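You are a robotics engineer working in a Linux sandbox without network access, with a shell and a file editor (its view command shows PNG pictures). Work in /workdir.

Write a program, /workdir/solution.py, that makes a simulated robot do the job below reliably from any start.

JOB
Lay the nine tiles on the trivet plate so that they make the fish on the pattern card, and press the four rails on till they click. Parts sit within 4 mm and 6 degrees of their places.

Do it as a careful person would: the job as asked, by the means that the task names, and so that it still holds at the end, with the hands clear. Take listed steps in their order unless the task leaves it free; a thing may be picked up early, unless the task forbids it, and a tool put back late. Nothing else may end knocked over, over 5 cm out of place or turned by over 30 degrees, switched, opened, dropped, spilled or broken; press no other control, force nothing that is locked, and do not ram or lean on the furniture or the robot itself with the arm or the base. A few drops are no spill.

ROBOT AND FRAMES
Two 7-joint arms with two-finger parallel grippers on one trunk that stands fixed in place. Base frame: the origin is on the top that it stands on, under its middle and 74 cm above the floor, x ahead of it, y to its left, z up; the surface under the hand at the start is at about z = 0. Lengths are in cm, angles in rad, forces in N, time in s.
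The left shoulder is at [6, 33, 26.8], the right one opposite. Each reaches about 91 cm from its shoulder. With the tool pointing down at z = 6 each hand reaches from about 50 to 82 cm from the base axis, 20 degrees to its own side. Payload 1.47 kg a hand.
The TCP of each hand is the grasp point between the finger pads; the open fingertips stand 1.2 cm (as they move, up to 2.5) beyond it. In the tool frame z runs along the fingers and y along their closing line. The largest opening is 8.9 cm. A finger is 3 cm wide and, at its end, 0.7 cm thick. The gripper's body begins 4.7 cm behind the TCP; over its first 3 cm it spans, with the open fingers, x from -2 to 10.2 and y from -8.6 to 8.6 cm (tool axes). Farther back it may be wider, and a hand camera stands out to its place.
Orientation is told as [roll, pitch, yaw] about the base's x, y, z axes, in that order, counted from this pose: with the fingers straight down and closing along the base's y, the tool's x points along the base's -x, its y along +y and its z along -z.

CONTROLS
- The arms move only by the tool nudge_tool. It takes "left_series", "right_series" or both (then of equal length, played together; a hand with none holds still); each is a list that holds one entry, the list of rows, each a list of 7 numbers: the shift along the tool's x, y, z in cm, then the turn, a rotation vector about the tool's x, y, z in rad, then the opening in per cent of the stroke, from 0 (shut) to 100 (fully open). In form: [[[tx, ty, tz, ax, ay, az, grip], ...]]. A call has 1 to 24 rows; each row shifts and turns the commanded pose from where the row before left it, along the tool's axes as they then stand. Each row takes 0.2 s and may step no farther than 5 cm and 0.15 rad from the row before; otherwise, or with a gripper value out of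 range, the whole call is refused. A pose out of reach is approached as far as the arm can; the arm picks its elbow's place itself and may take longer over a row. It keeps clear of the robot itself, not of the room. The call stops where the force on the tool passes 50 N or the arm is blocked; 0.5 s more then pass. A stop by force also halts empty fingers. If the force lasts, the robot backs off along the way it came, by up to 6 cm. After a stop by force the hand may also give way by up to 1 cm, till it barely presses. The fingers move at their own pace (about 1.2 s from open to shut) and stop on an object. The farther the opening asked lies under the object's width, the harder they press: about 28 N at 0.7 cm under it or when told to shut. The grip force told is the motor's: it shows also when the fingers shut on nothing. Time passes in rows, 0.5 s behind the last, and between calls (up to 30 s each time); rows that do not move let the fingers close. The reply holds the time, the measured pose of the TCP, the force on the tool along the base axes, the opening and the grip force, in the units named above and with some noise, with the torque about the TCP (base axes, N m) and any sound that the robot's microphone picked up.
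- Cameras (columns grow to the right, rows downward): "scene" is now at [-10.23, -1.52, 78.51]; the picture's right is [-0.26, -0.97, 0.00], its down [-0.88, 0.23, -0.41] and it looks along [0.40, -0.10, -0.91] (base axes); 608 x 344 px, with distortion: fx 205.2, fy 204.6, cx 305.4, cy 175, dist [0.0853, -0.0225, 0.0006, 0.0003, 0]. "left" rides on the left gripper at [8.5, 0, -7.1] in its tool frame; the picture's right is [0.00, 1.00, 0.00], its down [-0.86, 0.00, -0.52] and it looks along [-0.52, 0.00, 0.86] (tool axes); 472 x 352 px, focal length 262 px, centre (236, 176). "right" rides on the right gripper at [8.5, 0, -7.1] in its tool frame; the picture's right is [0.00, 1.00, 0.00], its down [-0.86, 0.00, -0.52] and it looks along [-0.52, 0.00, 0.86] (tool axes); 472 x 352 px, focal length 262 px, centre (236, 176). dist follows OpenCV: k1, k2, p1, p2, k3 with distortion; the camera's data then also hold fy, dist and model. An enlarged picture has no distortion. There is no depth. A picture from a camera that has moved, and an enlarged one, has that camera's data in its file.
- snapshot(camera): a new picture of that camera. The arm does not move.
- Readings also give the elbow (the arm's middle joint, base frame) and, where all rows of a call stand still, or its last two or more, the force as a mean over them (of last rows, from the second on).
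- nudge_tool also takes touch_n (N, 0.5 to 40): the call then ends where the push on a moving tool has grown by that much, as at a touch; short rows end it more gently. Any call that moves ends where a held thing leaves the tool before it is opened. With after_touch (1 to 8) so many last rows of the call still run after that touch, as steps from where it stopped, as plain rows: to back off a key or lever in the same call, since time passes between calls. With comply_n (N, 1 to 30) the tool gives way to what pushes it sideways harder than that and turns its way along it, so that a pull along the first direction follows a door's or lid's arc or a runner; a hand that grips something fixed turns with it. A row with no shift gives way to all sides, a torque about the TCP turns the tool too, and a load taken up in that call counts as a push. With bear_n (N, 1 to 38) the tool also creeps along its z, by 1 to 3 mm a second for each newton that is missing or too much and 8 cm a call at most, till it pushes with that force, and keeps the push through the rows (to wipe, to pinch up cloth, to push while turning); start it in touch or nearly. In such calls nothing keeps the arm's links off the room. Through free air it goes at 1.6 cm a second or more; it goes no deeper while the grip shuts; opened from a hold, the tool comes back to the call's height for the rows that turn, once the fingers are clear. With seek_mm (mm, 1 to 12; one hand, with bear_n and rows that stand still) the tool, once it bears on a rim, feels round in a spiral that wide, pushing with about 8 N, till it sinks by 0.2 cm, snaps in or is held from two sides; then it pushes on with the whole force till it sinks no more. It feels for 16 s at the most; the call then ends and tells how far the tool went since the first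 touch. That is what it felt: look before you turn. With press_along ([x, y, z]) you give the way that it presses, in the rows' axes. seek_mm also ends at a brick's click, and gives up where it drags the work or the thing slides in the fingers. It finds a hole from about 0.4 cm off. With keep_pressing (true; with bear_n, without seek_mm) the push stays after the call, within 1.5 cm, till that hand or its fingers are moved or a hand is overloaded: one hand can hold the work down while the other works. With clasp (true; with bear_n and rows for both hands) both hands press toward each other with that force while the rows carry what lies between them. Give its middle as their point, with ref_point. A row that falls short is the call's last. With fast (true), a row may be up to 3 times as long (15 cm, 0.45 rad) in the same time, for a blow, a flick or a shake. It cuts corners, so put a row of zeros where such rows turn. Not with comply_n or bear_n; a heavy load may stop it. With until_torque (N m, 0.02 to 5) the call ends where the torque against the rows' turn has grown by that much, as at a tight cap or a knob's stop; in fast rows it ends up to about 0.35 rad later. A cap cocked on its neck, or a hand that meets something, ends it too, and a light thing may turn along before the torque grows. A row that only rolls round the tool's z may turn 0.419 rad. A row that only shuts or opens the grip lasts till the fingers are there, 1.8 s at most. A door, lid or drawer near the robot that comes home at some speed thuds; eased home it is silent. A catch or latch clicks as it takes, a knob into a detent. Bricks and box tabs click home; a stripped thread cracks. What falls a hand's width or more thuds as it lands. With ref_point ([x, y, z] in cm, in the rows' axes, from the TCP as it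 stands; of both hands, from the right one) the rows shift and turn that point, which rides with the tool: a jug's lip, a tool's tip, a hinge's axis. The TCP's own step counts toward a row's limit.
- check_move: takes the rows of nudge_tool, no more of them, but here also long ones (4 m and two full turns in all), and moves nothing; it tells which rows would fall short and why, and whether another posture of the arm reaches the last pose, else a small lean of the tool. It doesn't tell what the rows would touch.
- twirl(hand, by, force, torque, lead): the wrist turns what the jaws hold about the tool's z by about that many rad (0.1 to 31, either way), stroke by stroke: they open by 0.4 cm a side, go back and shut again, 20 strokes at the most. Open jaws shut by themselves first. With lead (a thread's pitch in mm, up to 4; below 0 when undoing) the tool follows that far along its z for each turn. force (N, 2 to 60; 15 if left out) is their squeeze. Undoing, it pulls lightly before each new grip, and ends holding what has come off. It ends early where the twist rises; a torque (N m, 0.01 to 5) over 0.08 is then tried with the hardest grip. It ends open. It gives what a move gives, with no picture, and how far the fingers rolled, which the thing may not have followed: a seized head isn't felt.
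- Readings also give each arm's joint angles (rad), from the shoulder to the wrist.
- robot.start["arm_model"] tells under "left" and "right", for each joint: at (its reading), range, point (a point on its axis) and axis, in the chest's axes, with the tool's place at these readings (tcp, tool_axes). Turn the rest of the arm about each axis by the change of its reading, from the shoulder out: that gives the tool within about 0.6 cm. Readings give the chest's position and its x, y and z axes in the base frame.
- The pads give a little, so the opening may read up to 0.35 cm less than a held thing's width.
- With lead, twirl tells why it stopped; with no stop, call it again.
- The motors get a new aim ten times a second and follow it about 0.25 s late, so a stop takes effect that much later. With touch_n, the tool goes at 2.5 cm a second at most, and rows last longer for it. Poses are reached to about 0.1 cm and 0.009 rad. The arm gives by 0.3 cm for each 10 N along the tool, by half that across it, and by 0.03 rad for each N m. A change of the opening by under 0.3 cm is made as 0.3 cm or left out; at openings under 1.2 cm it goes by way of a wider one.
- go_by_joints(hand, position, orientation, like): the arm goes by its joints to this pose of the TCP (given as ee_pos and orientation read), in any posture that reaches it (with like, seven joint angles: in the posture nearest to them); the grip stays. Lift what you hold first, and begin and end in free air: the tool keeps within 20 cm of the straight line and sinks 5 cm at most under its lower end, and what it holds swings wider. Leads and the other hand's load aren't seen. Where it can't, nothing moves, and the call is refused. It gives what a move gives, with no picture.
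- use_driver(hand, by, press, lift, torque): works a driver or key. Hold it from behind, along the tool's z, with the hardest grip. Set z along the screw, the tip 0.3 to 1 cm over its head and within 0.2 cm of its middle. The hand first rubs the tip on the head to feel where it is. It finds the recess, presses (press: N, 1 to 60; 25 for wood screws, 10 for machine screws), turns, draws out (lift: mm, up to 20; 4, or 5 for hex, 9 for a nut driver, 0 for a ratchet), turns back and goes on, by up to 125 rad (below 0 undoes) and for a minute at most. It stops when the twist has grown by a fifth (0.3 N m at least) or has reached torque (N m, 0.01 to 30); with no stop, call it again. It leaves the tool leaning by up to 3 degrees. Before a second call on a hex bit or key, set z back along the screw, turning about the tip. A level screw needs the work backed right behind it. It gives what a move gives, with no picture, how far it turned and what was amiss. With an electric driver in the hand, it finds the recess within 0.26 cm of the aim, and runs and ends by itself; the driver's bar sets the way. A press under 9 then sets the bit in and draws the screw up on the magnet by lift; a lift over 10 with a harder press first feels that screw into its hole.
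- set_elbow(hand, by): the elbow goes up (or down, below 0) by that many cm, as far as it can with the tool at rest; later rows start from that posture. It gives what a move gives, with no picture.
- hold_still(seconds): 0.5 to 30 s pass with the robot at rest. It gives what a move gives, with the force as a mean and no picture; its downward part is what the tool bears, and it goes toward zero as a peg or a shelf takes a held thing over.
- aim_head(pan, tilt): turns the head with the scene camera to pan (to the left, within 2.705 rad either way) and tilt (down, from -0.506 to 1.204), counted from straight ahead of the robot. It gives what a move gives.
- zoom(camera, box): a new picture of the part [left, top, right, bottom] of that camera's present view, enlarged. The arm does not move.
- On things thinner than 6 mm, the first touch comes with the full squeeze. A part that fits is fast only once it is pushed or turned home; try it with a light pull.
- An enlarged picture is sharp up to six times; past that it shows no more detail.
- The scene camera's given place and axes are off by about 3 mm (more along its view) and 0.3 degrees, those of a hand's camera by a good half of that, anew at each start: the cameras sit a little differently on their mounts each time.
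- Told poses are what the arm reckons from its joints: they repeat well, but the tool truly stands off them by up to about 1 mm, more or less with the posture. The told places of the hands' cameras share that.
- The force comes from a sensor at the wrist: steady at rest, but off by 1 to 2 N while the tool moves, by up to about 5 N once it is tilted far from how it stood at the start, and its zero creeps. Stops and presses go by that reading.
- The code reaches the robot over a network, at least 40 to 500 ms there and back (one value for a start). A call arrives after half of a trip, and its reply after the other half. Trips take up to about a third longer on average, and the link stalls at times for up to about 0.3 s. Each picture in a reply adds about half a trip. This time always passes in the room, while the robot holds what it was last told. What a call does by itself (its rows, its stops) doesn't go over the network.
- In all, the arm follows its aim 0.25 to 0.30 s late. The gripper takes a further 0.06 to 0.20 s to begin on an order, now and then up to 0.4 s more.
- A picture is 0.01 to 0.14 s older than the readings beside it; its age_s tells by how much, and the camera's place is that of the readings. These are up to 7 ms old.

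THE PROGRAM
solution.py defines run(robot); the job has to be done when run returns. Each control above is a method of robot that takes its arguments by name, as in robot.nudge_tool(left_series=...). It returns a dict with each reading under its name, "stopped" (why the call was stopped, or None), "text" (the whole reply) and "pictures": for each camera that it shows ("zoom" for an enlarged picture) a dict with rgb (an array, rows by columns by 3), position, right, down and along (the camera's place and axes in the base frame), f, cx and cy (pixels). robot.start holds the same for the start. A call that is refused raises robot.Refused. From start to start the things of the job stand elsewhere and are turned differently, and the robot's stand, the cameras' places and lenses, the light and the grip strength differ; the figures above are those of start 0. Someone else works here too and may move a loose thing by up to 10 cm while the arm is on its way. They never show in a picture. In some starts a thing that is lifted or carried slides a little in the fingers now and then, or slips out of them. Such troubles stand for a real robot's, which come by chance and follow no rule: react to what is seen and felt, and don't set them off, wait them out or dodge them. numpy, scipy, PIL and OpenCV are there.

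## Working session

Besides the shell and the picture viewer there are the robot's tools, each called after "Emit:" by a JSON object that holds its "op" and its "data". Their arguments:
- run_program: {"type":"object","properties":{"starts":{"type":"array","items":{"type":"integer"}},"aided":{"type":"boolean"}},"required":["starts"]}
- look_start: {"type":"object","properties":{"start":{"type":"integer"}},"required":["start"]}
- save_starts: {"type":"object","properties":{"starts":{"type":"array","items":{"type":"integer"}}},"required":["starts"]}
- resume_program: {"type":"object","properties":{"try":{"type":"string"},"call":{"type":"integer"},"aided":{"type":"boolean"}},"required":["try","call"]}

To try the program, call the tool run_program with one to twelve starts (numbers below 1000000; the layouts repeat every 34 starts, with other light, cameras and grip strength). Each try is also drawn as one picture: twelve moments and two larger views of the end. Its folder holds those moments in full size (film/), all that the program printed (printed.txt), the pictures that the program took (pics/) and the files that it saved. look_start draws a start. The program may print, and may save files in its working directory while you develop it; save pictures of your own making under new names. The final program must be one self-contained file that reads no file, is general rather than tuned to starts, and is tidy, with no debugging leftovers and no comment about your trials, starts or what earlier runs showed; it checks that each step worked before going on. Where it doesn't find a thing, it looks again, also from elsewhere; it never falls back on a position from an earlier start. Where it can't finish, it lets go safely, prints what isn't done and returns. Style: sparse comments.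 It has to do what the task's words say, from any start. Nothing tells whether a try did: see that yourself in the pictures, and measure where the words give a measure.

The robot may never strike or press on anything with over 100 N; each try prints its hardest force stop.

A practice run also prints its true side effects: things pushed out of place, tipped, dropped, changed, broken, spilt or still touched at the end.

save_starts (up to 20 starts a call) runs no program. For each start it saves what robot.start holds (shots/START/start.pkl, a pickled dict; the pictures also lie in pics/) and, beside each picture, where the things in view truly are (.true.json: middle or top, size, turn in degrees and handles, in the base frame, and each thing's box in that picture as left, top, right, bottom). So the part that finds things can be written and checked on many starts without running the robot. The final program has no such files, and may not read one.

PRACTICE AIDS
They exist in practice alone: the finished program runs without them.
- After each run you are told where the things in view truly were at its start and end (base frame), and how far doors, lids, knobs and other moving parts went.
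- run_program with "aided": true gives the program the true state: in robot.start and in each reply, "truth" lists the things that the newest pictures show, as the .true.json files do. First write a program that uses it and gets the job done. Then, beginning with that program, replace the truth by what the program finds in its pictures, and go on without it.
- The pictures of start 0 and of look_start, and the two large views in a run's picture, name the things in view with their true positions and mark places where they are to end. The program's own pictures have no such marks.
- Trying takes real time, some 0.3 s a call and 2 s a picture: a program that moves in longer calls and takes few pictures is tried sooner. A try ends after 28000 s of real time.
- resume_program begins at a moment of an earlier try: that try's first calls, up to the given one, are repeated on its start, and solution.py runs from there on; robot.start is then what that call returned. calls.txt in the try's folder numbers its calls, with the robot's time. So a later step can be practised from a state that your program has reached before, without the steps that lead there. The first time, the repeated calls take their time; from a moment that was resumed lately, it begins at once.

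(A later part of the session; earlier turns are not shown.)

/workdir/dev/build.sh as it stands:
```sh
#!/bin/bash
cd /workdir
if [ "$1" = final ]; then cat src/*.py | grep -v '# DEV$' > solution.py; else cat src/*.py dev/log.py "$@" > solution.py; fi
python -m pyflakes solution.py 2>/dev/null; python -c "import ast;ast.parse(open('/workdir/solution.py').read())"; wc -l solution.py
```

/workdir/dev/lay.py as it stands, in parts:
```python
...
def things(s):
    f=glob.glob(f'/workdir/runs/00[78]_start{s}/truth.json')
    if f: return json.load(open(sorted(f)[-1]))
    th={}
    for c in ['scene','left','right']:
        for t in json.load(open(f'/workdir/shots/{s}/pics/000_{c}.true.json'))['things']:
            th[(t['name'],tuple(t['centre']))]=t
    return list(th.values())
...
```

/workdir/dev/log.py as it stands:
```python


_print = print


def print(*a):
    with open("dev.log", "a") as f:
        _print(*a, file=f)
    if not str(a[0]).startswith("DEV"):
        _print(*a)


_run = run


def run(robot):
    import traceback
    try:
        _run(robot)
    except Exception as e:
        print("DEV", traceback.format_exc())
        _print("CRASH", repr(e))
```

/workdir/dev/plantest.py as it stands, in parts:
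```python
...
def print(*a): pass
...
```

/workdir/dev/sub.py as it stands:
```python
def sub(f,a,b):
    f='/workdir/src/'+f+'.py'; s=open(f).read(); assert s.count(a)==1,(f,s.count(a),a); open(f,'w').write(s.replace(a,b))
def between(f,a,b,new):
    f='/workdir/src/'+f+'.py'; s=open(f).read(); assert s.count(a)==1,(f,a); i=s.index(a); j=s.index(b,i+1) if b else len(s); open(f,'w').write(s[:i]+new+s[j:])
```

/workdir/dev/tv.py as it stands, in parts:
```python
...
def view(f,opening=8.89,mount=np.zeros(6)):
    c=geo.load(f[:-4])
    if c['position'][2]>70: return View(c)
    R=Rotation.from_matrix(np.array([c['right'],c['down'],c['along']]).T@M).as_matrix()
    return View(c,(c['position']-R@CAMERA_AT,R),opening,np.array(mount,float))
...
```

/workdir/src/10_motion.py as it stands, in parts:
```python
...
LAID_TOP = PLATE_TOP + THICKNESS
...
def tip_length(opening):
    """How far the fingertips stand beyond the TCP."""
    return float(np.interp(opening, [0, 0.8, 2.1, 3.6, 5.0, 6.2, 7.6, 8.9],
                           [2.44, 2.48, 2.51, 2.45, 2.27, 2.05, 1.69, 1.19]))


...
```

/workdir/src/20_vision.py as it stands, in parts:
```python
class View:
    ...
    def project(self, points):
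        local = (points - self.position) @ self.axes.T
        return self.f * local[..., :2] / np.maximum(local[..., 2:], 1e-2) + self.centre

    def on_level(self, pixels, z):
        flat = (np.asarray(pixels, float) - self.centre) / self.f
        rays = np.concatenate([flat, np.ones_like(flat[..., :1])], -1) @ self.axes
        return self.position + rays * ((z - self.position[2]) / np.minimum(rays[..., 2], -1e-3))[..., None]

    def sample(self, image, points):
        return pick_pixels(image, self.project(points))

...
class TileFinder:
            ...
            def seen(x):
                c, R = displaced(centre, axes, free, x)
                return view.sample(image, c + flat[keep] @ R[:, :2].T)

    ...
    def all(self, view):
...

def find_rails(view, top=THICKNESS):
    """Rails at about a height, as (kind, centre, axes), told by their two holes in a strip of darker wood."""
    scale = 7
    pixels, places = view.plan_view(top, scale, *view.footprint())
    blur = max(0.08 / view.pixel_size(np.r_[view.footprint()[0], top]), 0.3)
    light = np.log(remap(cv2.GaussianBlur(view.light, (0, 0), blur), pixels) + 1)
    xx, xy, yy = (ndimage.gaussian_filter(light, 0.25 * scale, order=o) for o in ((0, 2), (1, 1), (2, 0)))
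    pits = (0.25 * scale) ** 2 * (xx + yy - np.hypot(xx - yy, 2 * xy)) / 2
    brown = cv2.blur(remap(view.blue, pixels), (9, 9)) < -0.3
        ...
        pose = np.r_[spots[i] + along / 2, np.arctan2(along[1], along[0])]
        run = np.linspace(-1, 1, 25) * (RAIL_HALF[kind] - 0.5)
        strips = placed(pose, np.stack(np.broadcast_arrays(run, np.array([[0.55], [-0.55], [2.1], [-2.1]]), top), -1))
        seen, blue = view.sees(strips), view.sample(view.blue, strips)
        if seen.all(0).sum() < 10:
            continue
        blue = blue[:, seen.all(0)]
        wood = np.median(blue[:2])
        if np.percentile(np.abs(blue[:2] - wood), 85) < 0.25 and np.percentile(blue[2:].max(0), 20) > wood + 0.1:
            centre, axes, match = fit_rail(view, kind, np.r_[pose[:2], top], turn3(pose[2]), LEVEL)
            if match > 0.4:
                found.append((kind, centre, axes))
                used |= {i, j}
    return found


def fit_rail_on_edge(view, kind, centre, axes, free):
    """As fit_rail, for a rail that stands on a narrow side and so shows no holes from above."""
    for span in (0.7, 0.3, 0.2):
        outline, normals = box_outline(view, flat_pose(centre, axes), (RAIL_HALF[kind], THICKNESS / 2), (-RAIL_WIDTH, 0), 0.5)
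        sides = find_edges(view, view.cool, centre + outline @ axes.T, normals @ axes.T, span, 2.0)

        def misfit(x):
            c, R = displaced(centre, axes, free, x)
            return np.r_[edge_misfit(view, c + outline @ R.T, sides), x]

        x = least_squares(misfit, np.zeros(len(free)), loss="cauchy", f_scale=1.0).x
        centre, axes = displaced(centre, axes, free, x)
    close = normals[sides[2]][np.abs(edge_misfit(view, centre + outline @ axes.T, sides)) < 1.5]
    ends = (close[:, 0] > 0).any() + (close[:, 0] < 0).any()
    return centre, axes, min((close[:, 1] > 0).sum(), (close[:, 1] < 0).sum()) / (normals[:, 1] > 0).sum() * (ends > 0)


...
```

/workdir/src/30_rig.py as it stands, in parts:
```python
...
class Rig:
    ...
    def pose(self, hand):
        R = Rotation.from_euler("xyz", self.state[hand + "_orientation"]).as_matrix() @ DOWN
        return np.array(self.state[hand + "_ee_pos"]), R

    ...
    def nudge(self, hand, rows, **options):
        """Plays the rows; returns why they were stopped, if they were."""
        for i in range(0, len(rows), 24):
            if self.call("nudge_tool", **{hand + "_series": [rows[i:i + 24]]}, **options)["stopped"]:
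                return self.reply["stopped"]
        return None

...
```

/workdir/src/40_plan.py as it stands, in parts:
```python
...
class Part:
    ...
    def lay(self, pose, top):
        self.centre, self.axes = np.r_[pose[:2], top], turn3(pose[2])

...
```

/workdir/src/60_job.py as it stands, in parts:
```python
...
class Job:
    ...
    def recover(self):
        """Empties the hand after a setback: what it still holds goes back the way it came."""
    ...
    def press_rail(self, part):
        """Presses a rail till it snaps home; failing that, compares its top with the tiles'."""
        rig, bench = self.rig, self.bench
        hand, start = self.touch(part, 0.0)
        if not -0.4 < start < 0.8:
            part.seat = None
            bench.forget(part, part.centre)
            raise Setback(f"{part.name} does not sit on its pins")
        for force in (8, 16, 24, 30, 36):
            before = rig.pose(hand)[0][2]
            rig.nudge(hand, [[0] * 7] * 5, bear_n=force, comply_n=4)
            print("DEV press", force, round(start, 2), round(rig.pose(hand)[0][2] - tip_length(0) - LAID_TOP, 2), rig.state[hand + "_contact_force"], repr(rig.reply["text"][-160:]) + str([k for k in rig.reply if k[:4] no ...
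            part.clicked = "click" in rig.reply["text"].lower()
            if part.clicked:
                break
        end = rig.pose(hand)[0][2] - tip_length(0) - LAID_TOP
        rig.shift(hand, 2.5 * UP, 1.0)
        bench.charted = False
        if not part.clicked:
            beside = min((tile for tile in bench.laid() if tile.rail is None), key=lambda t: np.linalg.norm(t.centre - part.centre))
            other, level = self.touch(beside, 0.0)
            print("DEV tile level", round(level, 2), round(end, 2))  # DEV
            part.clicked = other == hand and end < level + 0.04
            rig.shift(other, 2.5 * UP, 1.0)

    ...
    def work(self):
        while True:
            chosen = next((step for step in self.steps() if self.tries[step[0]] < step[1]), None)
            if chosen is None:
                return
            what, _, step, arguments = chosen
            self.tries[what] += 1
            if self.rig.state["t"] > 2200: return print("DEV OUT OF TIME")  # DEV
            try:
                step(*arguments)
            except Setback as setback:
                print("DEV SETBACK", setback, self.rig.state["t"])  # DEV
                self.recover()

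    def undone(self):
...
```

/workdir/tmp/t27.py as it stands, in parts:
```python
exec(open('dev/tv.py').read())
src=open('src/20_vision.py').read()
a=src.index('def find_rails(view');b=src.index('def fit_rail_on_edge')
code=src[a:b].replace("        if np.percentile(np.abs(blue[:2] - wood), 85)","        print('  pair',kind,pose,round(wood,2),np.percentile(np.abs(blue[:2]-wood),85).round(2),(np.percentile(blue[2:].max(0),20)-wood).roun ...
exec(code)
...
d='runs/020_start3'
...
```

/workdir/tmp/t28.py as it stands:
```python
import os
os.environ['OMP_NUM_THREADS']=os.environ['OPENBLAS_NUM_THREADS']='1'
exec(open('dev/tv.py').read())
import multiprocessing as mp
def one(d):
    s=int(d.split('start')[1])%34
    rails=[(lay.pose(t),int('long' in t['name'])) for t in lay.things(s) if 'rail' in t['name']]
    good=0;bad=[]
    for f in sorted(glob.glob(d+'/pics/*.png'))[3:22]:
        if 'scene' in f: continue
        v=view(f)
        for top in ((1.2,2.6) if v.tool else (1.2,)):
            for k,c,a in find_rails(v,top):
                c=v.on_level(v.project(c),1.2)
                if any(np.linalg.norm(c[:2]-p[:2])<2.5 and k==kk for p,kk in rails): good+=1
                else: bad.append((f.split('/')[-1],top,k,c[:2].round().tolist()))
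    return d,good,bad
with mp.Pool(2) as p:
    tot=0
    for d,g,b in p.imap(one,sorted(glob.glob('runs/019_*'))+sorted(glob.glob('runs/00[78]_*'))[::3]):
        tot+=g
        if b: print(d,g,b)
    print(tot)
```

```bash
cd /workdir && cat dev/tv.py && ls runs | tr '\n' ' ' && cat > tmp/t29.py <<'EOF'
import os
os.environ['OMP_NUM_THREADS']=os.environ['OPENBLAS_NUM_THREADS']='1'
exec(open('dev/tv.py').read())
src=open('src/20_vision.py').read()
a=src.index('def find_rails(view');b=src.index('def fit_rail_on_edge')
code=src[a:b].replace("found.append((kind, centre, axes))","found.append((kind, centre, axes, wood, np.percentile(np.abs(blue[:2] - wood), 85), np.percentile(blue[2:].max(0), 20) - wood, match, np.percentile(blue[2:].min(0), 50) - wood, float(np.median(view.sample(view.light, strips)[:2, seen.all(0)])/np.median(view.sample(view.light, strips)[2:, seen.all(0)]))))")
exec(code)
import multiprocessing as mp, pickle
def one(d):
    s=int(d.split('start')[1])%34
    rails=[(lay.pose(t),int('long' in t['name'])) for t in lay.things(s) if 'rail' in t['name']]
    out=[]
    for f in sorted(glob.glob(d+'/pics/*.png'))[3:22]:
        if 'scene' in f: continue
        v=view(f)
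        for top in ((1.2,2.6) if v.tool else (1.2,)):
            for k,c,a,*feat in find_rails(v,top):
                c=v.on_level(v.project(c),1.2)
                good=any(np.linalg.norm(c[:2]-p[:2])<2.5 and k==kk for p,kk in rails)
                out.append((good,f,top,k,c[:2].round().tolist(),v.tool is not None,[round(float(x),2) for x in feat]))
    return out
with mp.Pool(2) as p:
    res=sum(p.map(one,sorted(glob.glob('runs/019_*'))+sorted(glob.glob('runs/020_*'))+sorted(glob.glob('runs/00[78]_*'))[::2]),[])
pickle.dump(res,open('tmp/railfeat.pkl','wb'))
G=np.array([r[-1] for r in res if r[0]])
print(len(G));print(np.percentile(G,[0,1,5,25,50,75,95,99,100],axis=0).round(2))
for r in res:
    if not r[0]: print(r[1:])
EOF
time python tmp/t29.py; python tmp/t27.py
```

```text
import sys,glob,time,json
sys.path.insert(0,'dev');import geo,mont,lay
exec(''.join(open(f).read() for f in sorted(glob.glob('src/*.py'))))
np.set_printoptions(precision=2,suppress=True,linewidth=150)
M=np.array([[0,1,0],[-.856,0,-.517],[-.517,0,.856]])
def view(f,opening=8.89,mount=np.zeros(6)):
    c=geo.load(f[:-4])
    if c['position'][2]>70: return View(c)
    R=Rotation.from_matrix(np.array([c['right'],c['down'],c['along']]).T@M).as_matrix()
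    return View(c,(c['position']-R@CAMERA_AT,R),opening,np.array(mount,float))
def finder_of(d):
    for f in sorted(glob.glob(d+'/pics/*zoom.png'))[1:]:
        v=view(f);r=find_card(v);pat=r and read_pattern(v,r[1])
        if pat is not None: return TileFinder(pat),pat
002_start1 004_start4 005_start4 006_start4 007_start0 007_start1 007_start3 008_start0 008_start12 008_start15 008_start19 008_start21 008_start25 008_start26 008_start27 008_start28 008_start5 008_start7 008_start9 009_start13 010_start13 011_start13 012_start13 013_start13 014_start13 015_start13 016_start1 016_start13 016_start5 017_start1 017_start13 017_start2 017_start5 018_start0 018_start1 019_start0 019_start1 019_start13 019_start15 019_start2 019_start20 019_start27 019_start29 019_start3 019_start32 019_start4 019_start7 020_start0 020_start13 020_start3 020_start8 328
[[-0.96  0.02  0.21  0.41 -0.06  0.69]
 [-0.95  0.02  0.22  0.44  0.07  0.72]
 [-0.91  0.03  0.29  0.5   0.24  0.73]
 [-0.83  0.03  0.35  0.84  0.35  0.77]
 [-0.77  0.04  0.37  1.    0.36  0.8 ]
 [-0.72  0.05  0.39  1.    0.38  0.83]
 [-0.63  0.07  0.42  1.    0.41  0.89]
 [-0.54  0.09  0.44  1.    0.44  0.93]
 [-0.51  0.09  0.45  1.    0.45  0.97]]
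('runs/019_start0/pics/004_zoom.png', 1.2, 0, [66.0, -28.0], False, [-0.6, 0.22, 0.15, 0.66, -0.15, 0.86])
('runs/019_start0/pics/004_zoom.png', 1.2, 0, [39.0, -31.0], False, [-0.17, 0.15, 0.14, 0.62, -0.23, 0.55])
('runs/019_start13/pics/014_zoom.png', 1.2, 0, [47.0, -21.0], False, [-0.33, 0.22, 0.2, 0.41, -0.12, 1.0])
('runs/019_start13/pics/015_zoom.png', 1.2, 0, [47.0, -11.0], False, [-0.36, 0.24, 0.22, 0.47, -0.15, 0.96])
('runs/019_start13/pics/021_left.png', 2.6, 0, [45.0, -38.0], True, [-0.69, 0.21, 0.19, 0.62, -0.11, 0.94])
('runs/019_start13/pics/026_left.png', 1.2, 0, [39.0, -7.0], True, [-0.24, 0.15, 0.12, 0.44, -0.22, 0.68])
('runs/019_start2/pics/034_right.png', 2.6, 0, [36.0, -11.0], True, [-0.22, 0.15, 0.1, 0.41, -0.25, 0.6])
('runs/019_start27/pics/015_zoom.png', 1.2, 0, [35.0, -23.0], False, [-0.39, 0.25, 0.2, 0.44, -0.11, 0.98])
('runs/019_start27/pics/044_left.png', 1.2, 0, [39.0, -13.0], True, [-0.29, 0.23, 0.15, 0.47, -0.21, 0.97])
('runs/019_start27/pics/044_left.png', 2.6, 0, [39.0, -14.0], True, [-0.33, 0.21, 0.18, 0.47, -0.18, 0.99])
('runs/019_start27/pics/047_left.png', 1.2, 1, [20.0, -12.0], True, [-0.3, 0.21, 0.2, 0.41, -0.13, 0.78])
('runs/019_start29/pics/041_left.png', 1.2, 0, [44.0, -8.0], True, [-0.41, 0.23, 0.21, 0.41, -0.13, 1.0])
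('runs/019_start29/pics/044_left.png', 1.2, 0, [31.0, -18.0], True, [-0.32, 0.17, 0.17, 0.47, -0.2, 0.68])
('runs/019_start29/pics/044_left.png', 2.6, 0, [34.0, -9.0], True, [-0.37, 0.21, 0.21, 0.47, -0.1, 1.11])
('runs/020_start0/pics/004_zoom.png', 1.2, 0, [66.0, -28.0], False, [-0.6, 0.22, 0.15, 0.66, -0.15, 0.86])
('runs/020_start0/pics/004_zoom.png', 1.2, 0, [39.0, -31.0], False, [-0.17, 0.15, 0.14, 0.59, -0.23, 0.55])
('runs/020_start0/pics/026_left.png', 1.2, 0, [26.0, -18.0], True, [-0.24, 0.21, 0.19, 0.66, -0.16, 0.74])
('runs/020_start0/pics/031_left.png', 1.2, 0, [38.0, -31.0], True, [-0.19, 0.15, 0.13, 0.53, -0.22, 0.6])
('runs/020_start13/pics/015_zoom.png', 1.2, 0, [46.0, -22.0], False, [-0.35, 0.24, 0.22, 0.44, -0.1, 0.99])
('runs/020_start13/pics/021_left.png', 2.6, 0, [45.0, -38.0], True, [-0.66, 0.22, 0.16, 0.62, -0.15, 0.95])
('runs/020_start13/pics/024_left.png', 2.6, 0, [45.0, -39.0], True, [-0.69, 0.22, 0.17, 0.53, -0.22, 1.0])
('runs/020_start13/pics/026_left.png', 1.2, 0, [39.0, -7.0], True, [-0.25, 0.18, 0.14, 0.47, -0.2, 0.62])
('runs/020_start13/pics/026_left.png', 2.6, 0, [38.0, -7.0], True, [-0.24, 0.15, 0.13, 0.44, -0.22, 0.63])
('runs/020_start13/pics/029_left.png', 1.2, 1, [29.0, -15.0], True, [-0.26, 0.17, 0.15, 0.62, -0.2, 0.68])
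('runs/020_start13/pics/072_left.png', 1.2, 1, [29.0, -15.0], True, [-0.22, 0.13, 0.11, 0.59, -0.24, 0.64])
('runs/007_start0/pics/003_zoom.png', 1.2, 0, [66.0, -28.0], False, [-0.61, 0.22, 0.15, 0.69, -0.14, 0.87])
('runs/007_start0/pics/003_zoom.png', 1.2, 0, [39.0, -31.0], False, [-0.19, 0.17, 0.16, 0.53, -0.21, 0.57])
('runs/007_start0/pics/007_zoom.png', 1.2, 0, [66.0, -28.0], False, [-0.63, 0.24, 0.2, 0.66, -0.13, 0.82])
spots [([33.7, 35.3], 0.15, -0.41), ([41.5, 42.0], 0.44, -0.58), ([47.4, 49.1], 0.51, -0.72), ([36.8, 50.8], 0.62, -0.53)]
  pair 0 [39.18 46.4  -1.08] -0.54 0.11 0.2 1.0
1
spots [([51.5, -13.9], 0.59, -0.62), ([39.8, -11.1], 0.59, -0.61)]
  pair 1 [ 45.61 -12.5    2.9 ] -0.59 0.13 0.25 1.0
1
real	0m18.370s
user	0m28.836s
sys	0m1.942s
```

```bash
cd /workdir && cat dev/sub.py && python - <<'EOF'
exec(open('dev/sub.py').read())
sub('20_vision','''        if np.percentile(np.abs(blue[:2] - wood), 85) < 0.25 and np.percentile(blue[2:].max(0), 20) > wood + 0.1:
''','''        even = wood < -0.35 and np.percentile(np.abs(blue[:2] - wood), 85) < 0.2
        if even and np.percentile(blue[2:].max(0), 20) > wood + 0.12 and np.median(blue[2:].min(0)) > wood - 0.08:
''')
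EOF
python tmp/t28.py; sed -i 's/"        if np.percentile(np.abs(blue\[:2\] - wood), 85)"/"        NOPE"/' tmp/t27.py; python tmp/t27.py; grep -h "DEV press" runs/020_start8/dev.log runs/020_start13/dev.log | cut -c1-330
```

```text
def sub(f,a,b):
    f='/workdir/src/'+f+'.py'; s=open(f).read(); assert s.count(a)==1,(f,s.count(a),a); open(f,'w').write(s.replace(a,b))
def between(f,a,b,new):
    f='/workdir/src/'+f+'.py'; s=open(f).read(); assert s.count(a)==1,(f,a); i=s.index(a); j=s.index(b,i+1) if b else len(s); open(f,'w').write(s[:i]+new+s[j:])
runs/019_start13 12 [('021_left.png', 2.6, 1, [48.0, -36.0])]
258
spots [([33.7, 35.3], 0.15, -0.41), ([41.5, 42.0], 0.44, -0.58), ([47.4, 49.1], 0.51, -0.72), ([36.8, 50.8], 0.62, -0.53)]
1
spots [([51.5, -13.9], 0.59, -0.62), ([39.8, -11.1], 0.59, -0.61)]
1
DEV press 8 0.12 0.1 [-0.3, -0.6, 7.6] 
DEV press 16 0.12 -0.01 [-2.3, -3.2, 16.2] '42, -3.142]\nchest position: [-0.01, -0.01, 26.81]\nchest axes: [[1.0, 0.0, 0.0001], [0.0, 1.0, 0.0], [-0.0001, 0.0, 1.0]]\nhead pan, tilt: [0.0, 1.15]\nheard: snap'['stopped', 'text', 't', 'head pan, tilt', 'heard', 'pictures']
DEV press 24 0.12 -0.01 [-2.8, -2.1, 21.8] 
DEV press 30 0.12 -0.01 [-1.8, -2.2, 29.6] 
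DEV press 36 0.12 -0.01 [-1.8, -2.8, 36.2] 
DEV press 8 0.12 0.11 [-1.4, -0.7, 7.8] 
DEV press 16 0.12 0.0 [-3.0, 0.0, 13.9] '443]\nchest position: [-0.01, -0.01, 26.81]\nchest axes: [[1.0, 0.0, 0.0002], [0.0, 1.0, -0.0001], [-0.0002, 0.0001, 1.0]]\nhead pan, tilt: [0.0, 1.15]\nheard: snap'['stopped', 'text', 't', 'head pan, tilt', 'heard', 'pictures']
DEV press 24 0.12 -0.01 [-3.5, -0.1, 21.8] 
DEV press 30 0.12 -0.01 [-3.4, -2.0, 29.4] 
DEV press 36 0.12 -0.01 [-3.1, -1.4, 34.8] 
DEV press 8 0.11 0.1 [-2.7, -1.1, 7.0] 
DEV press 16 0.11 0.09 [-1.8, -1.7, 13.5] 
DEV press 24 0.11 0.02 [-3.4, -1.3, 21.1] '061]\nchest position: [-0.01, -0.01, 26.81]\nchest axes: [[1.0, 0.0, 0.0002], [0.0, 1.0, -0.0001], [-0.0002, 0.0001, 1.0]]\nhead pan, tilt: [0.0, 1.15]\nheard: snap'['stopped', 'text', 't', 'head pan, tilt', 'heard', 'pictures']
DEV press 30 0.11 0.02 [-4.1, -2.6, 30.2] 
DEV press 36 0.11 0.01 [-3.1, -3.3, 36.9] 
DEV press 8 0.13 0.12 [-1.0, -0.4, 6.4] 
DEV press 16 0.13 0.1 [-2.4, -3.0, 15.3] 
DEV press 24 0.13 0.09 [-3.4, -1.9, 22.4] 
DEV press 30 0.13 0.0 [-2.4, -2.2, 27.4] '236]\nchest position: [-0.02, -0.01, 26.81]\nchest axes: [[1.0, 0.0, 0.0003], [0.0, 1.0, -0.0001], [-0.0003, 0.0001, 1.0]]\nhead pan, tilt: [0.0, 1.15]\nheard: snap'['stopped', 'text', 't', 'head pan, tilt', 'heard', 'pictures']
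DEV press 36 0.13 0.0 [-2.0, -1.1, 33.4] 
DEV press 8 0.13 0.11 [-1.6, 1.6, 6.5] 
DEV press 16 0.13 0.01 [-2.7, 3.3, 14.2] ', -2.793]\nchest position: [0.01, -0.01, 26.8]\nchest axes: [[1.0, 0.0, 0.0002], [0.0, 1.0, 0.0], [-0.0002, 0.0, 1.0]]\nhead pan, tilt: [-0.002, 1.148]\nheard: snap'['stopped', 'text', 't', 'head pan, tilt', 'heard', 'pictures']
DEV press 24 0.13 0.0 [-1.7, 1.3, 20.9] 
DEV press 30 0.13 0.0 [-0.9, 1.6, 28.0] 
DEV press 36 0.13 0.0 [-2.3, 3.0, 35.1] 
DEV press 8 0.11 0.1 [-2.1, -0.6, 7.3] 
DEV press 16 0.11 -0.01 [-3.2, 0.6, 13.6] '6]\nchest position: [0.01, -0.01, 26.8]\nchest axes: [[1.0, 0.0, 0.0002], [0.0, 1.0, -0.0001], [-0.0002, 0.0001, 1.0]]\nhead pan, tilt: [-0.002, 1.148]\nheard: snap'['stopped', 'text', 't', 'head pan, tilt', 'heard', 'pictures']
DEV press 24 0.11 -0.01 [-4.2, -1.0, 22.0] 
DEV press 30 0.11 -0.02 [-4.4, -0.1, 30.2] 
DEV press 36 0.11 -0.02 [-4.5, -1.3, 36.4] 
DEV press 8 0.11 0.1 [-0.9, 1.7, 6.5] 
DEV press 16 0.11 0.08 [-1.3, 3.1, 15.5] 
DEV press 24 0.11 -0.01 [-2.5, 3.0, 21.7] '9]\nchest position: [0.01, -0.01, 26.8]\nchest axes: [[1.0, 0.0, 0.0002], [0.0, 1.0, -0.0001], [-0.0002, 0.0001, 1.0]]\nhead pan, tilt: [-0.002, 1.148]\nheard: snap'['stopped', 'text', 't', 'head pan, tilt', 'heard', 'pictures']
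DEV press 30 0.11 -0.01 [-0.8, 1.2, 27.6] 
DEV press 36 0.11 -0.01 [-1.4, 2.7, 35.0] 
DEV press 8 0.12 0.11 [-3.0, -1.4, 8.5] 
DEV press 16 0.12 0.1 [-4.3, -1.0, 14.0] 
DEV press 24 0.12 0.0 [-4.7, -0.9, 22.4] '6]\nchest position: [-0.0, -0.01, 26.8]\nchest axes: [[1.0, 0.0, 0.0003], [0.0, 1.0, -0.0001], [-0.0003, 0.0001, 1.0]]\nhead pan, tilt: [-0.002, 1.148]\nheard: snap'['stopped', 'text', 't', 'head pan, tilt', 'heard', 'pictures']
DEV press 30 0.12 0.0 [-2.9, -0.9, 28.0] 
DEV press 36 0.12 0.0 [-3.5, -1.0, 34.9] 
```

```bash
cd /workdir && cat dev/mont.py | head -30; python dev/mont.py tmp/m.png 1 1.6 runs/019_start13/pics/021_left.png; python - <<'EOF'
import sys
sys.path.insert(0,'dev');import lay
for t in lay.things(13):
    if 'rail' in t['name']: print(t['name'],lay.pose(t))
EOF
grep -c . runs/019_start13/dev.log; head -30 runs/019_start13/dev.log | cut -c1-200
```

```text
import sys,cv2,numpy as np
def mont(fs,out,cols=3,scale=1.0,label=True):
    ims=[cv2.imread(f) if isinstance(f,str) else f for f in fs]
    H=max(i.shape[0] for i in ims);W=max(i.shape[1] for i in ims)
    o=[]
    for f,i in zip(fs,ims):
        c=np.zeros((H,W,3),np.uint8);c[:i.shape[0],:i.shape[1]]=i
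        c=cv2.resize(c,None,fx=scale,fy=scale,interpolation=cv2.INTER_AREA if scale<1 else cv2.INTER_CUBIC)
        if label and isinstance(f,str): cv2.putText(c,f.split('/')[-1][:-4],(3,12),0,0.4,(0,255,255),1)
        o.append(c)
    while len(o)%cols:o.append(o[0]*0)
    cv2.imwrite(out,np.vstack([np.hstack(o[i:i+cols]) for i in range(0,len(o),cols)]))
if __name__=='__main__':
    mont(sys.argv[4:],sys.argv[1],int(sys.argv[2]),float(sys.argv[3]))
long rail [40.5         7.3        -1.57079633]
short rail [47.2        17.5         4.38077642]
long rail [ 42.4        -39.6         -1.53588974]
short rail [ 48.3       -37.6         1.6231562]
3
DEV head survey 13 True
DEV plan tile 5 [ 16.7 -11.3   1.2] ('left', 0.3, 4.9, 0) t 16.6
DEV mount left 4 [-0.2247  0.1572  0.3523 -0.0019 -0.005  -0.0007] [ 37.897 -15.7    -1.618]
```

View /workdir/tmp/m.png

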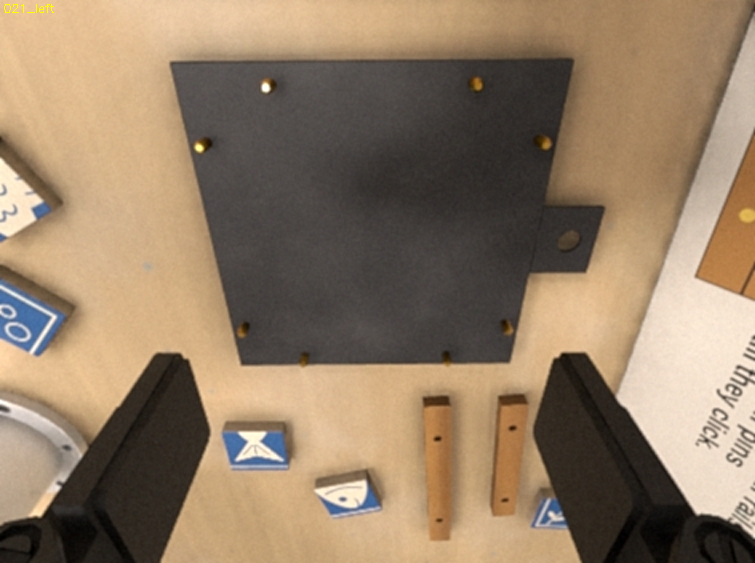

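```bash
cd /workdir && python - <<'EOF'
exec(open('dev/sub.py').read())
between('60_job','''        for force in (8, 16, 24, 30, 36):''','''        end = rig.pose(hand)[0][2]''','''        for force in (8, 16, 24, 30, 36):
            rig.nudge(hand, [[0] * 7] * 5, bear_n=force, comply_n=4)
            print("DEV press", force, round(start, 2), round(rig.pose(hand)[0][2] - tip_length(0) - LAID_TOP, 2), rig.state[hand + "_contact_force"], rig.reply.get("heard"))  # DEV
            part.clicked |= any(sound in str(rig.reply.get("heard")) for sound in ("snap", "click"))
            if part.clicked and force >= 24:
                break
''')
sub('60_job','''            except Setback as setback:
                print("DEV SETBACK", setback, self.rig.state["t"])  # DEV
                self.recover()
''','''            except (Setback, ValueError, cv2.error):
                print("DEV SETBACK", __import__("sys").exc_info()[1], self.rig.state["t"], "" if __import__("sys").exc_info()[0] is Setback else "CRASH" + __import__("traceback").format_exc())  # DEV
                self.recover()
''')
EOF
cat dev/sum.sh; dev/build.sh
```

```text
#!/bin/bash
# condensed log: only unusual events
for d in "$@"; do echo "== $d"; grep -E "SETBACK|DRAG|STAGING|SLIDE|REFUSED|CRASH|Error|carry stopped|found|TIME|Stopped|lacks" $d/dev.log | sed 's/DEV //; s/  */ /g' | cut -c1-${W:-130} | uniq -c | sed 's/^ *1 //' ; done
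1992 solution.py
```

Emit:
{"op": "run_program", "data": {"starts": [0,3,4,17]}}

```text
start 0: the program ran to its end; ended at 1008 s after 520 calls; force stops 0; side effects: none; picture: runs/021_start0/film.png
truly, at the start (base frame, cm): trivet plate middle [30.7, -26.0, 1.0], turned 136.0 degrees; sgraffito tile middle [50.3, -41.4, 0.6], turned 135.0 degrees; sgraffito tile middle [-6.6, -6.4, 0.6], turned 109.0 degrees; sgraffito tile middle [6.1, -9.2, 0.6], turned 139.0 degrees; sgraffito tile middle [59.5, -47.5, 0.6], turned 56.0 degrees; sgraffito tile middle [12.9, -19.7, 0.6], turned -97.0 degrees; sgraffito tile middle [49.1, -14.2, 0.6], turned 87.0 degrees; sgraffito tile middle [54.2, -33.3, 0.6], turned 93.0 degrees; sgraffito tile middle [23.0, -8.1, 0.6], turned -120.0 degrees; sgraffito tile middle [37.8, -2.9, 0.6], turned -107.0 degrees; long rail middle [14.5, 19.2, 0.6], turned 3.0 degrees; short rail middle [27.0, 7.9, 0.6], turned 102.0 degrees; long rail middle [63.7, -33.0, 0.6], turned -46.0 degrees; short rail middle [72.9, -22.8, 0.6], turned 140.0 degrees; pattern card middle [60.0, 3.4, 13.3], turned -45.0 degrees
truly, at the end (base frame, cm): trivet plate middle [30.7, -26.0, 1.0], turned 136.0 degrees; sgraffito tile middle [32.1, -31.7, 1.5], turned 136.0 degrees; sgraffito tile middle [28.4, -28.3, 1.5], turned 136.0 degrees; sgraffito tile middle [24.7, -24.9, 1.5], turned 136.0 degrees; sgraffito tile middle [35.6, -28.2, 1.5], turned 136.0 degrees; sgraffito tile middle [31.9, -24.7, 1.5], turned 136.0 degrees; sgraffito tile middle [28.2, -21.3, 1.5], turned 136.0 degrees; sgraffito tile middle [39.0, -24.5, 1.5], turned 136.0 degrees; sgraffito tile middle [35.4, -21.0, 1.5], turned 136.0 degrees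; sgraffito tile middle [31.7, -17.6, 1.5], turned 136.0 degrees; long rail middle [25.8, -31.0, 1.5], turned 136.0 degrees; short rail middle [25.6, -18.6, 1.5], turned 136.0 degrees; long rail middle [38.0, -18.4, 1.5], turned -44.0 degrees; short rail middle [38.2, -30.7, 1.5], turned 136.0 degrees
The fish is laid and the four rails are pressed on.

start 3: the program ran to its end; ended at 870 s after 509 calls; force stops 0; side effects: none; picture: runs/021_start3/film.png
truly, at the start (base frame, cm): trivet plate middle [29.8, 26.6, 1.0], turned -92.0 degrees; sgraffito tile middle [22.1, -14.4, 0.6], turned 81.0 degrees; sgraffito tile middle [20.9, 67.4, 0.6], turned 147.0 degrees; sgraffito tile middle [-0.5, 50.7, 0.6], turned -93.0 degrees; sgraffito tile middle [22.5, 0.6, 0.6], turned -69.0 degrees; sgraffito tile middle [19.0, 45.5, 0.6], turned 49.0 degrees; sgraffito tile middle [24.7, 11.1, 0.6], turned 15.0 degrees; sgraffito tile middle [2.5, 12.7, 0.6], turned -31.0 degrees; sgraffito tile middle [29.0, 43.7, 0.6], turned 60.0 degrees; sgraffito tile middle [19.8, 58.2, 0.6], turned 155.0 degrees; long rail middle [47.0, 43.0, 0.6], turned 87.0 degrees; short rail middle [39.1, 46.3, 0.6], turned 28.0 degrees; long rail middle [45.6, -12.6, 0.6], turned -14.0 degrees; short rail middle [42.1, 0.4, 0.6], turned 141.0 degrees; pattern card middle [60.4, 24.8, 13.3], turned -90.0 degrees
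truly, at the end (base frame, cm): trivet plate middle [29.8, 26.6, 1.0], turned -92.0 degrees; sgraffito tile middle [33.3, 31.5, 1.5], turned -92.0 degrees; sgraffito tile middle [33.1, 26.5, 1.5], turned -93.0 degrees; sgraffito tile middle [32.9, 21.5, 1.5], turned -92.0 degrees; sgraffito tile middle [28.3, 31.8, 1.5], turned -92.0 degrees; sgraffito tile middle [28.1, 26.7, 1.5], turned -93.0 degrees; sgraffito tile middle [27.9, 21.7, 1.5], turned -92.0 degrees; sgraffito tile middle [23.3, 32.0, 1.5], turned -92.0 degrees; sgraffito tile middle [23.0, 27.0, 1.5], turned -92.0 degrees; sgraffito tile middle [22.9, 21.9, 1.5], turned -92.0 degrees; long rail middle [19.3, 27.0, 1.5], turned 88.0 degrees; short rail middle [28.4, 35.4, 1.5], turned 87.0 degrees; long rail middle [36.8, 26.3, 1.5], turned -92.0 degrees; short rail middle [27.6, 17.9, 1.5], turned 88.0 degrees
The fish is laid and the four rails are pressed on.

start 4: the program ran to its end; ended at 723 s after 377 calls; force stops 0; side effects: none; picture: runs/021_start4/film.png
truly, at the start (base frame, cm): trivet plate middle [33.7, 3.8, 1.0], turned -107.0 degrees; sgraffito tile middle [12.1, -0.5, 0.6], turned -41.0 degrees; sgraffito tile middle [3.4, 19.5, 0.6], turned 147.0 degrees; sgraffito tile middle [22.1, 25.1, 0.6], turned 93.0 degrees; sgraffito tile middle [30.4, -21.2, 0.6], turned -113.0 degrees; sgraffito tile middle [14.1, 17.6, 0.6], turned 43.0 degrees; sgraffito tile middle [19.0, -16.0, 0.6], turned 88.0 degrees; sgraffito tile middle [27.1, -29.7, 0.6], turned 151.0 degrees; sgraffito tile middle [36.5, 24.9, 0.6], turned 163.0 degrees; sgraffito tile middle [23.7, 39.7, 0.6], turned -109.0 degrees; long rail middle [37.3, 46.6, 0.6], turned -42.0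 degrees; short rail middle [51.3, 30.7, 0.6], turned 115.0 degrees; long rail middle [36.5, -21.9, 0.6], turned -91.0 degrees; short rail middle [42.5, -25.8, 0.6], turned -172.0 degrees; pattern card middle [61.1, 3.0, 13.3], turned -89.0 degrees
truly, at the end (base frame, cm): trivet plate middle [33.7, 3.8, 1.0], turned -107.0 degrees; sgraffito tile middle [38.3, 7.7, 1.5], turned -107.0 degrees; sgraffito tile middle [36.8, 2.9, 1.5], turned -107.0 degrees; sgraffito tile middle [35.3, -1.9, 1.5], turned -107.0 degrees; sgraffito tile middle [33.6, 9.2, 1.5], turned -107.0 degrees; sgraffito tile middle [32.0, 4.3, 1.5], turned -107.0 degrees; sgraffito tile middle [30.5, -0.5, 1.5], turned -107.0 degrees; sgraffito tile middle [28.7, 10.6, 1.5], turned -107.0 degrees; sgraffito tile middle [27.2, 5.9, 1.5], turned -107.0 degrees; sgraffito tile middle [25.7, 1.0, 1.5], turned -107.0 degrees; long rail middle [40.3, 1.8, 1.5], turned -107.0 degrees; short rail middle [34.6, 12.7, 1.5], turned 73.0 degrees; long rail middle [23.6, 7.0, 1.5], turned -107.0 degrees; short rail middle [29.4, -4.0, 1.5], turned -107.0 degrees
The fish is laid and the four rails are pressed on.

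start 17: the program ran to its end; ended at 575 s after 214 calls; force stops 0; side effects: none; picture: runs/021_start17/film.png
truly, at the start (base frame, cm): trivet plate middle [30.5, -9.2, 1.0], turned -137.0 degrees; sgraffito tile middle [15.9, -20.7, 0.6], turned 38.0 degrees; sgraffito tile middle [12.6, 3.4, 0.6], turned -109.0 degrees; sgraffito tile middle [25.4, -26.2, 0.6], turned -105.0 degrees; sgraffito tile middle [45.8, -29.4, 0.6], turned -73.0 degrees; sgraffito tile middle [2.2, -18.8, 0.6], turned 66.0 degrees; sgraffito tile middle [59.2, -35.2, 0.6], turned 124.0 degrees; sgraffito tile middle [48.3, -41.3, 0.6], turned -118.0 degrees; sgraffito tile middle [-4.6, 11.8, 0.6], turned -156.0 degrees; sgraffito tile middle [35.8, 7.5, 0.6], turned 32.0 degrees; long rail middle [18.2, 12.5, 0.6], turned -45.0 degrees; short rail middle [29.9, 25.6, 0.6], turned 111.0 degrees; long rail middle [34.8, -41.0, 0.6], turned -53.0 degrees; short rail middle [56.7, -20.2, 0.6], turned -139.0 degrees; pattern card middle [55.5, 10.5, 13.3], turned -45.0 degrees
truly, at the end (base frame, cm): trivet plate middle [30.5, -9.2, 1.0], turned -137.0 degrees; sgraffito tile middle [15.9, -20.7, 0.6], turned 38.0 degrees; sgraffito tile middle [32.7, -11.6, 1.5], turned -137.0 degrees; sgraffito tile middle [25.4, -26.2, 0.6], turned -105.0 degrees; sgraffito tile middle [32.9, -4.5, 1.5], turned -136.0 degrees; sgraffito tile middle [29.2, -7.9, 1.5], turned -136.0 degrees; sgraffito tile middle [25.6, -11.4, 1.5], turned -136.0 degrees; sgraffito tile middle [29.4, -0.9, 1.5], turned -136.0 degrees; sgraffito tile middle [-4.6, 11.8, 0.6], turned -156.0 degrees; sgraffito tile middle [22.3, -7.6, 1.5], turned -136.0 degrees; long rail middle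 [18.2, 12.5, 0.6], turned -45.0 degrees; short rail middle [29.9, 25.6, 0.6], turned 111.0 degrees; long rail middle [34.8, -41.0, 0.6], turned -53.0 degrees; short rail middle [56.7, -20.2, 0.6], turned -139.0 degrees
Not done: tile 1 is not laid; tile 3 is not laid; tile 8 is not laid; 4 of the rails are not pressed on.
```

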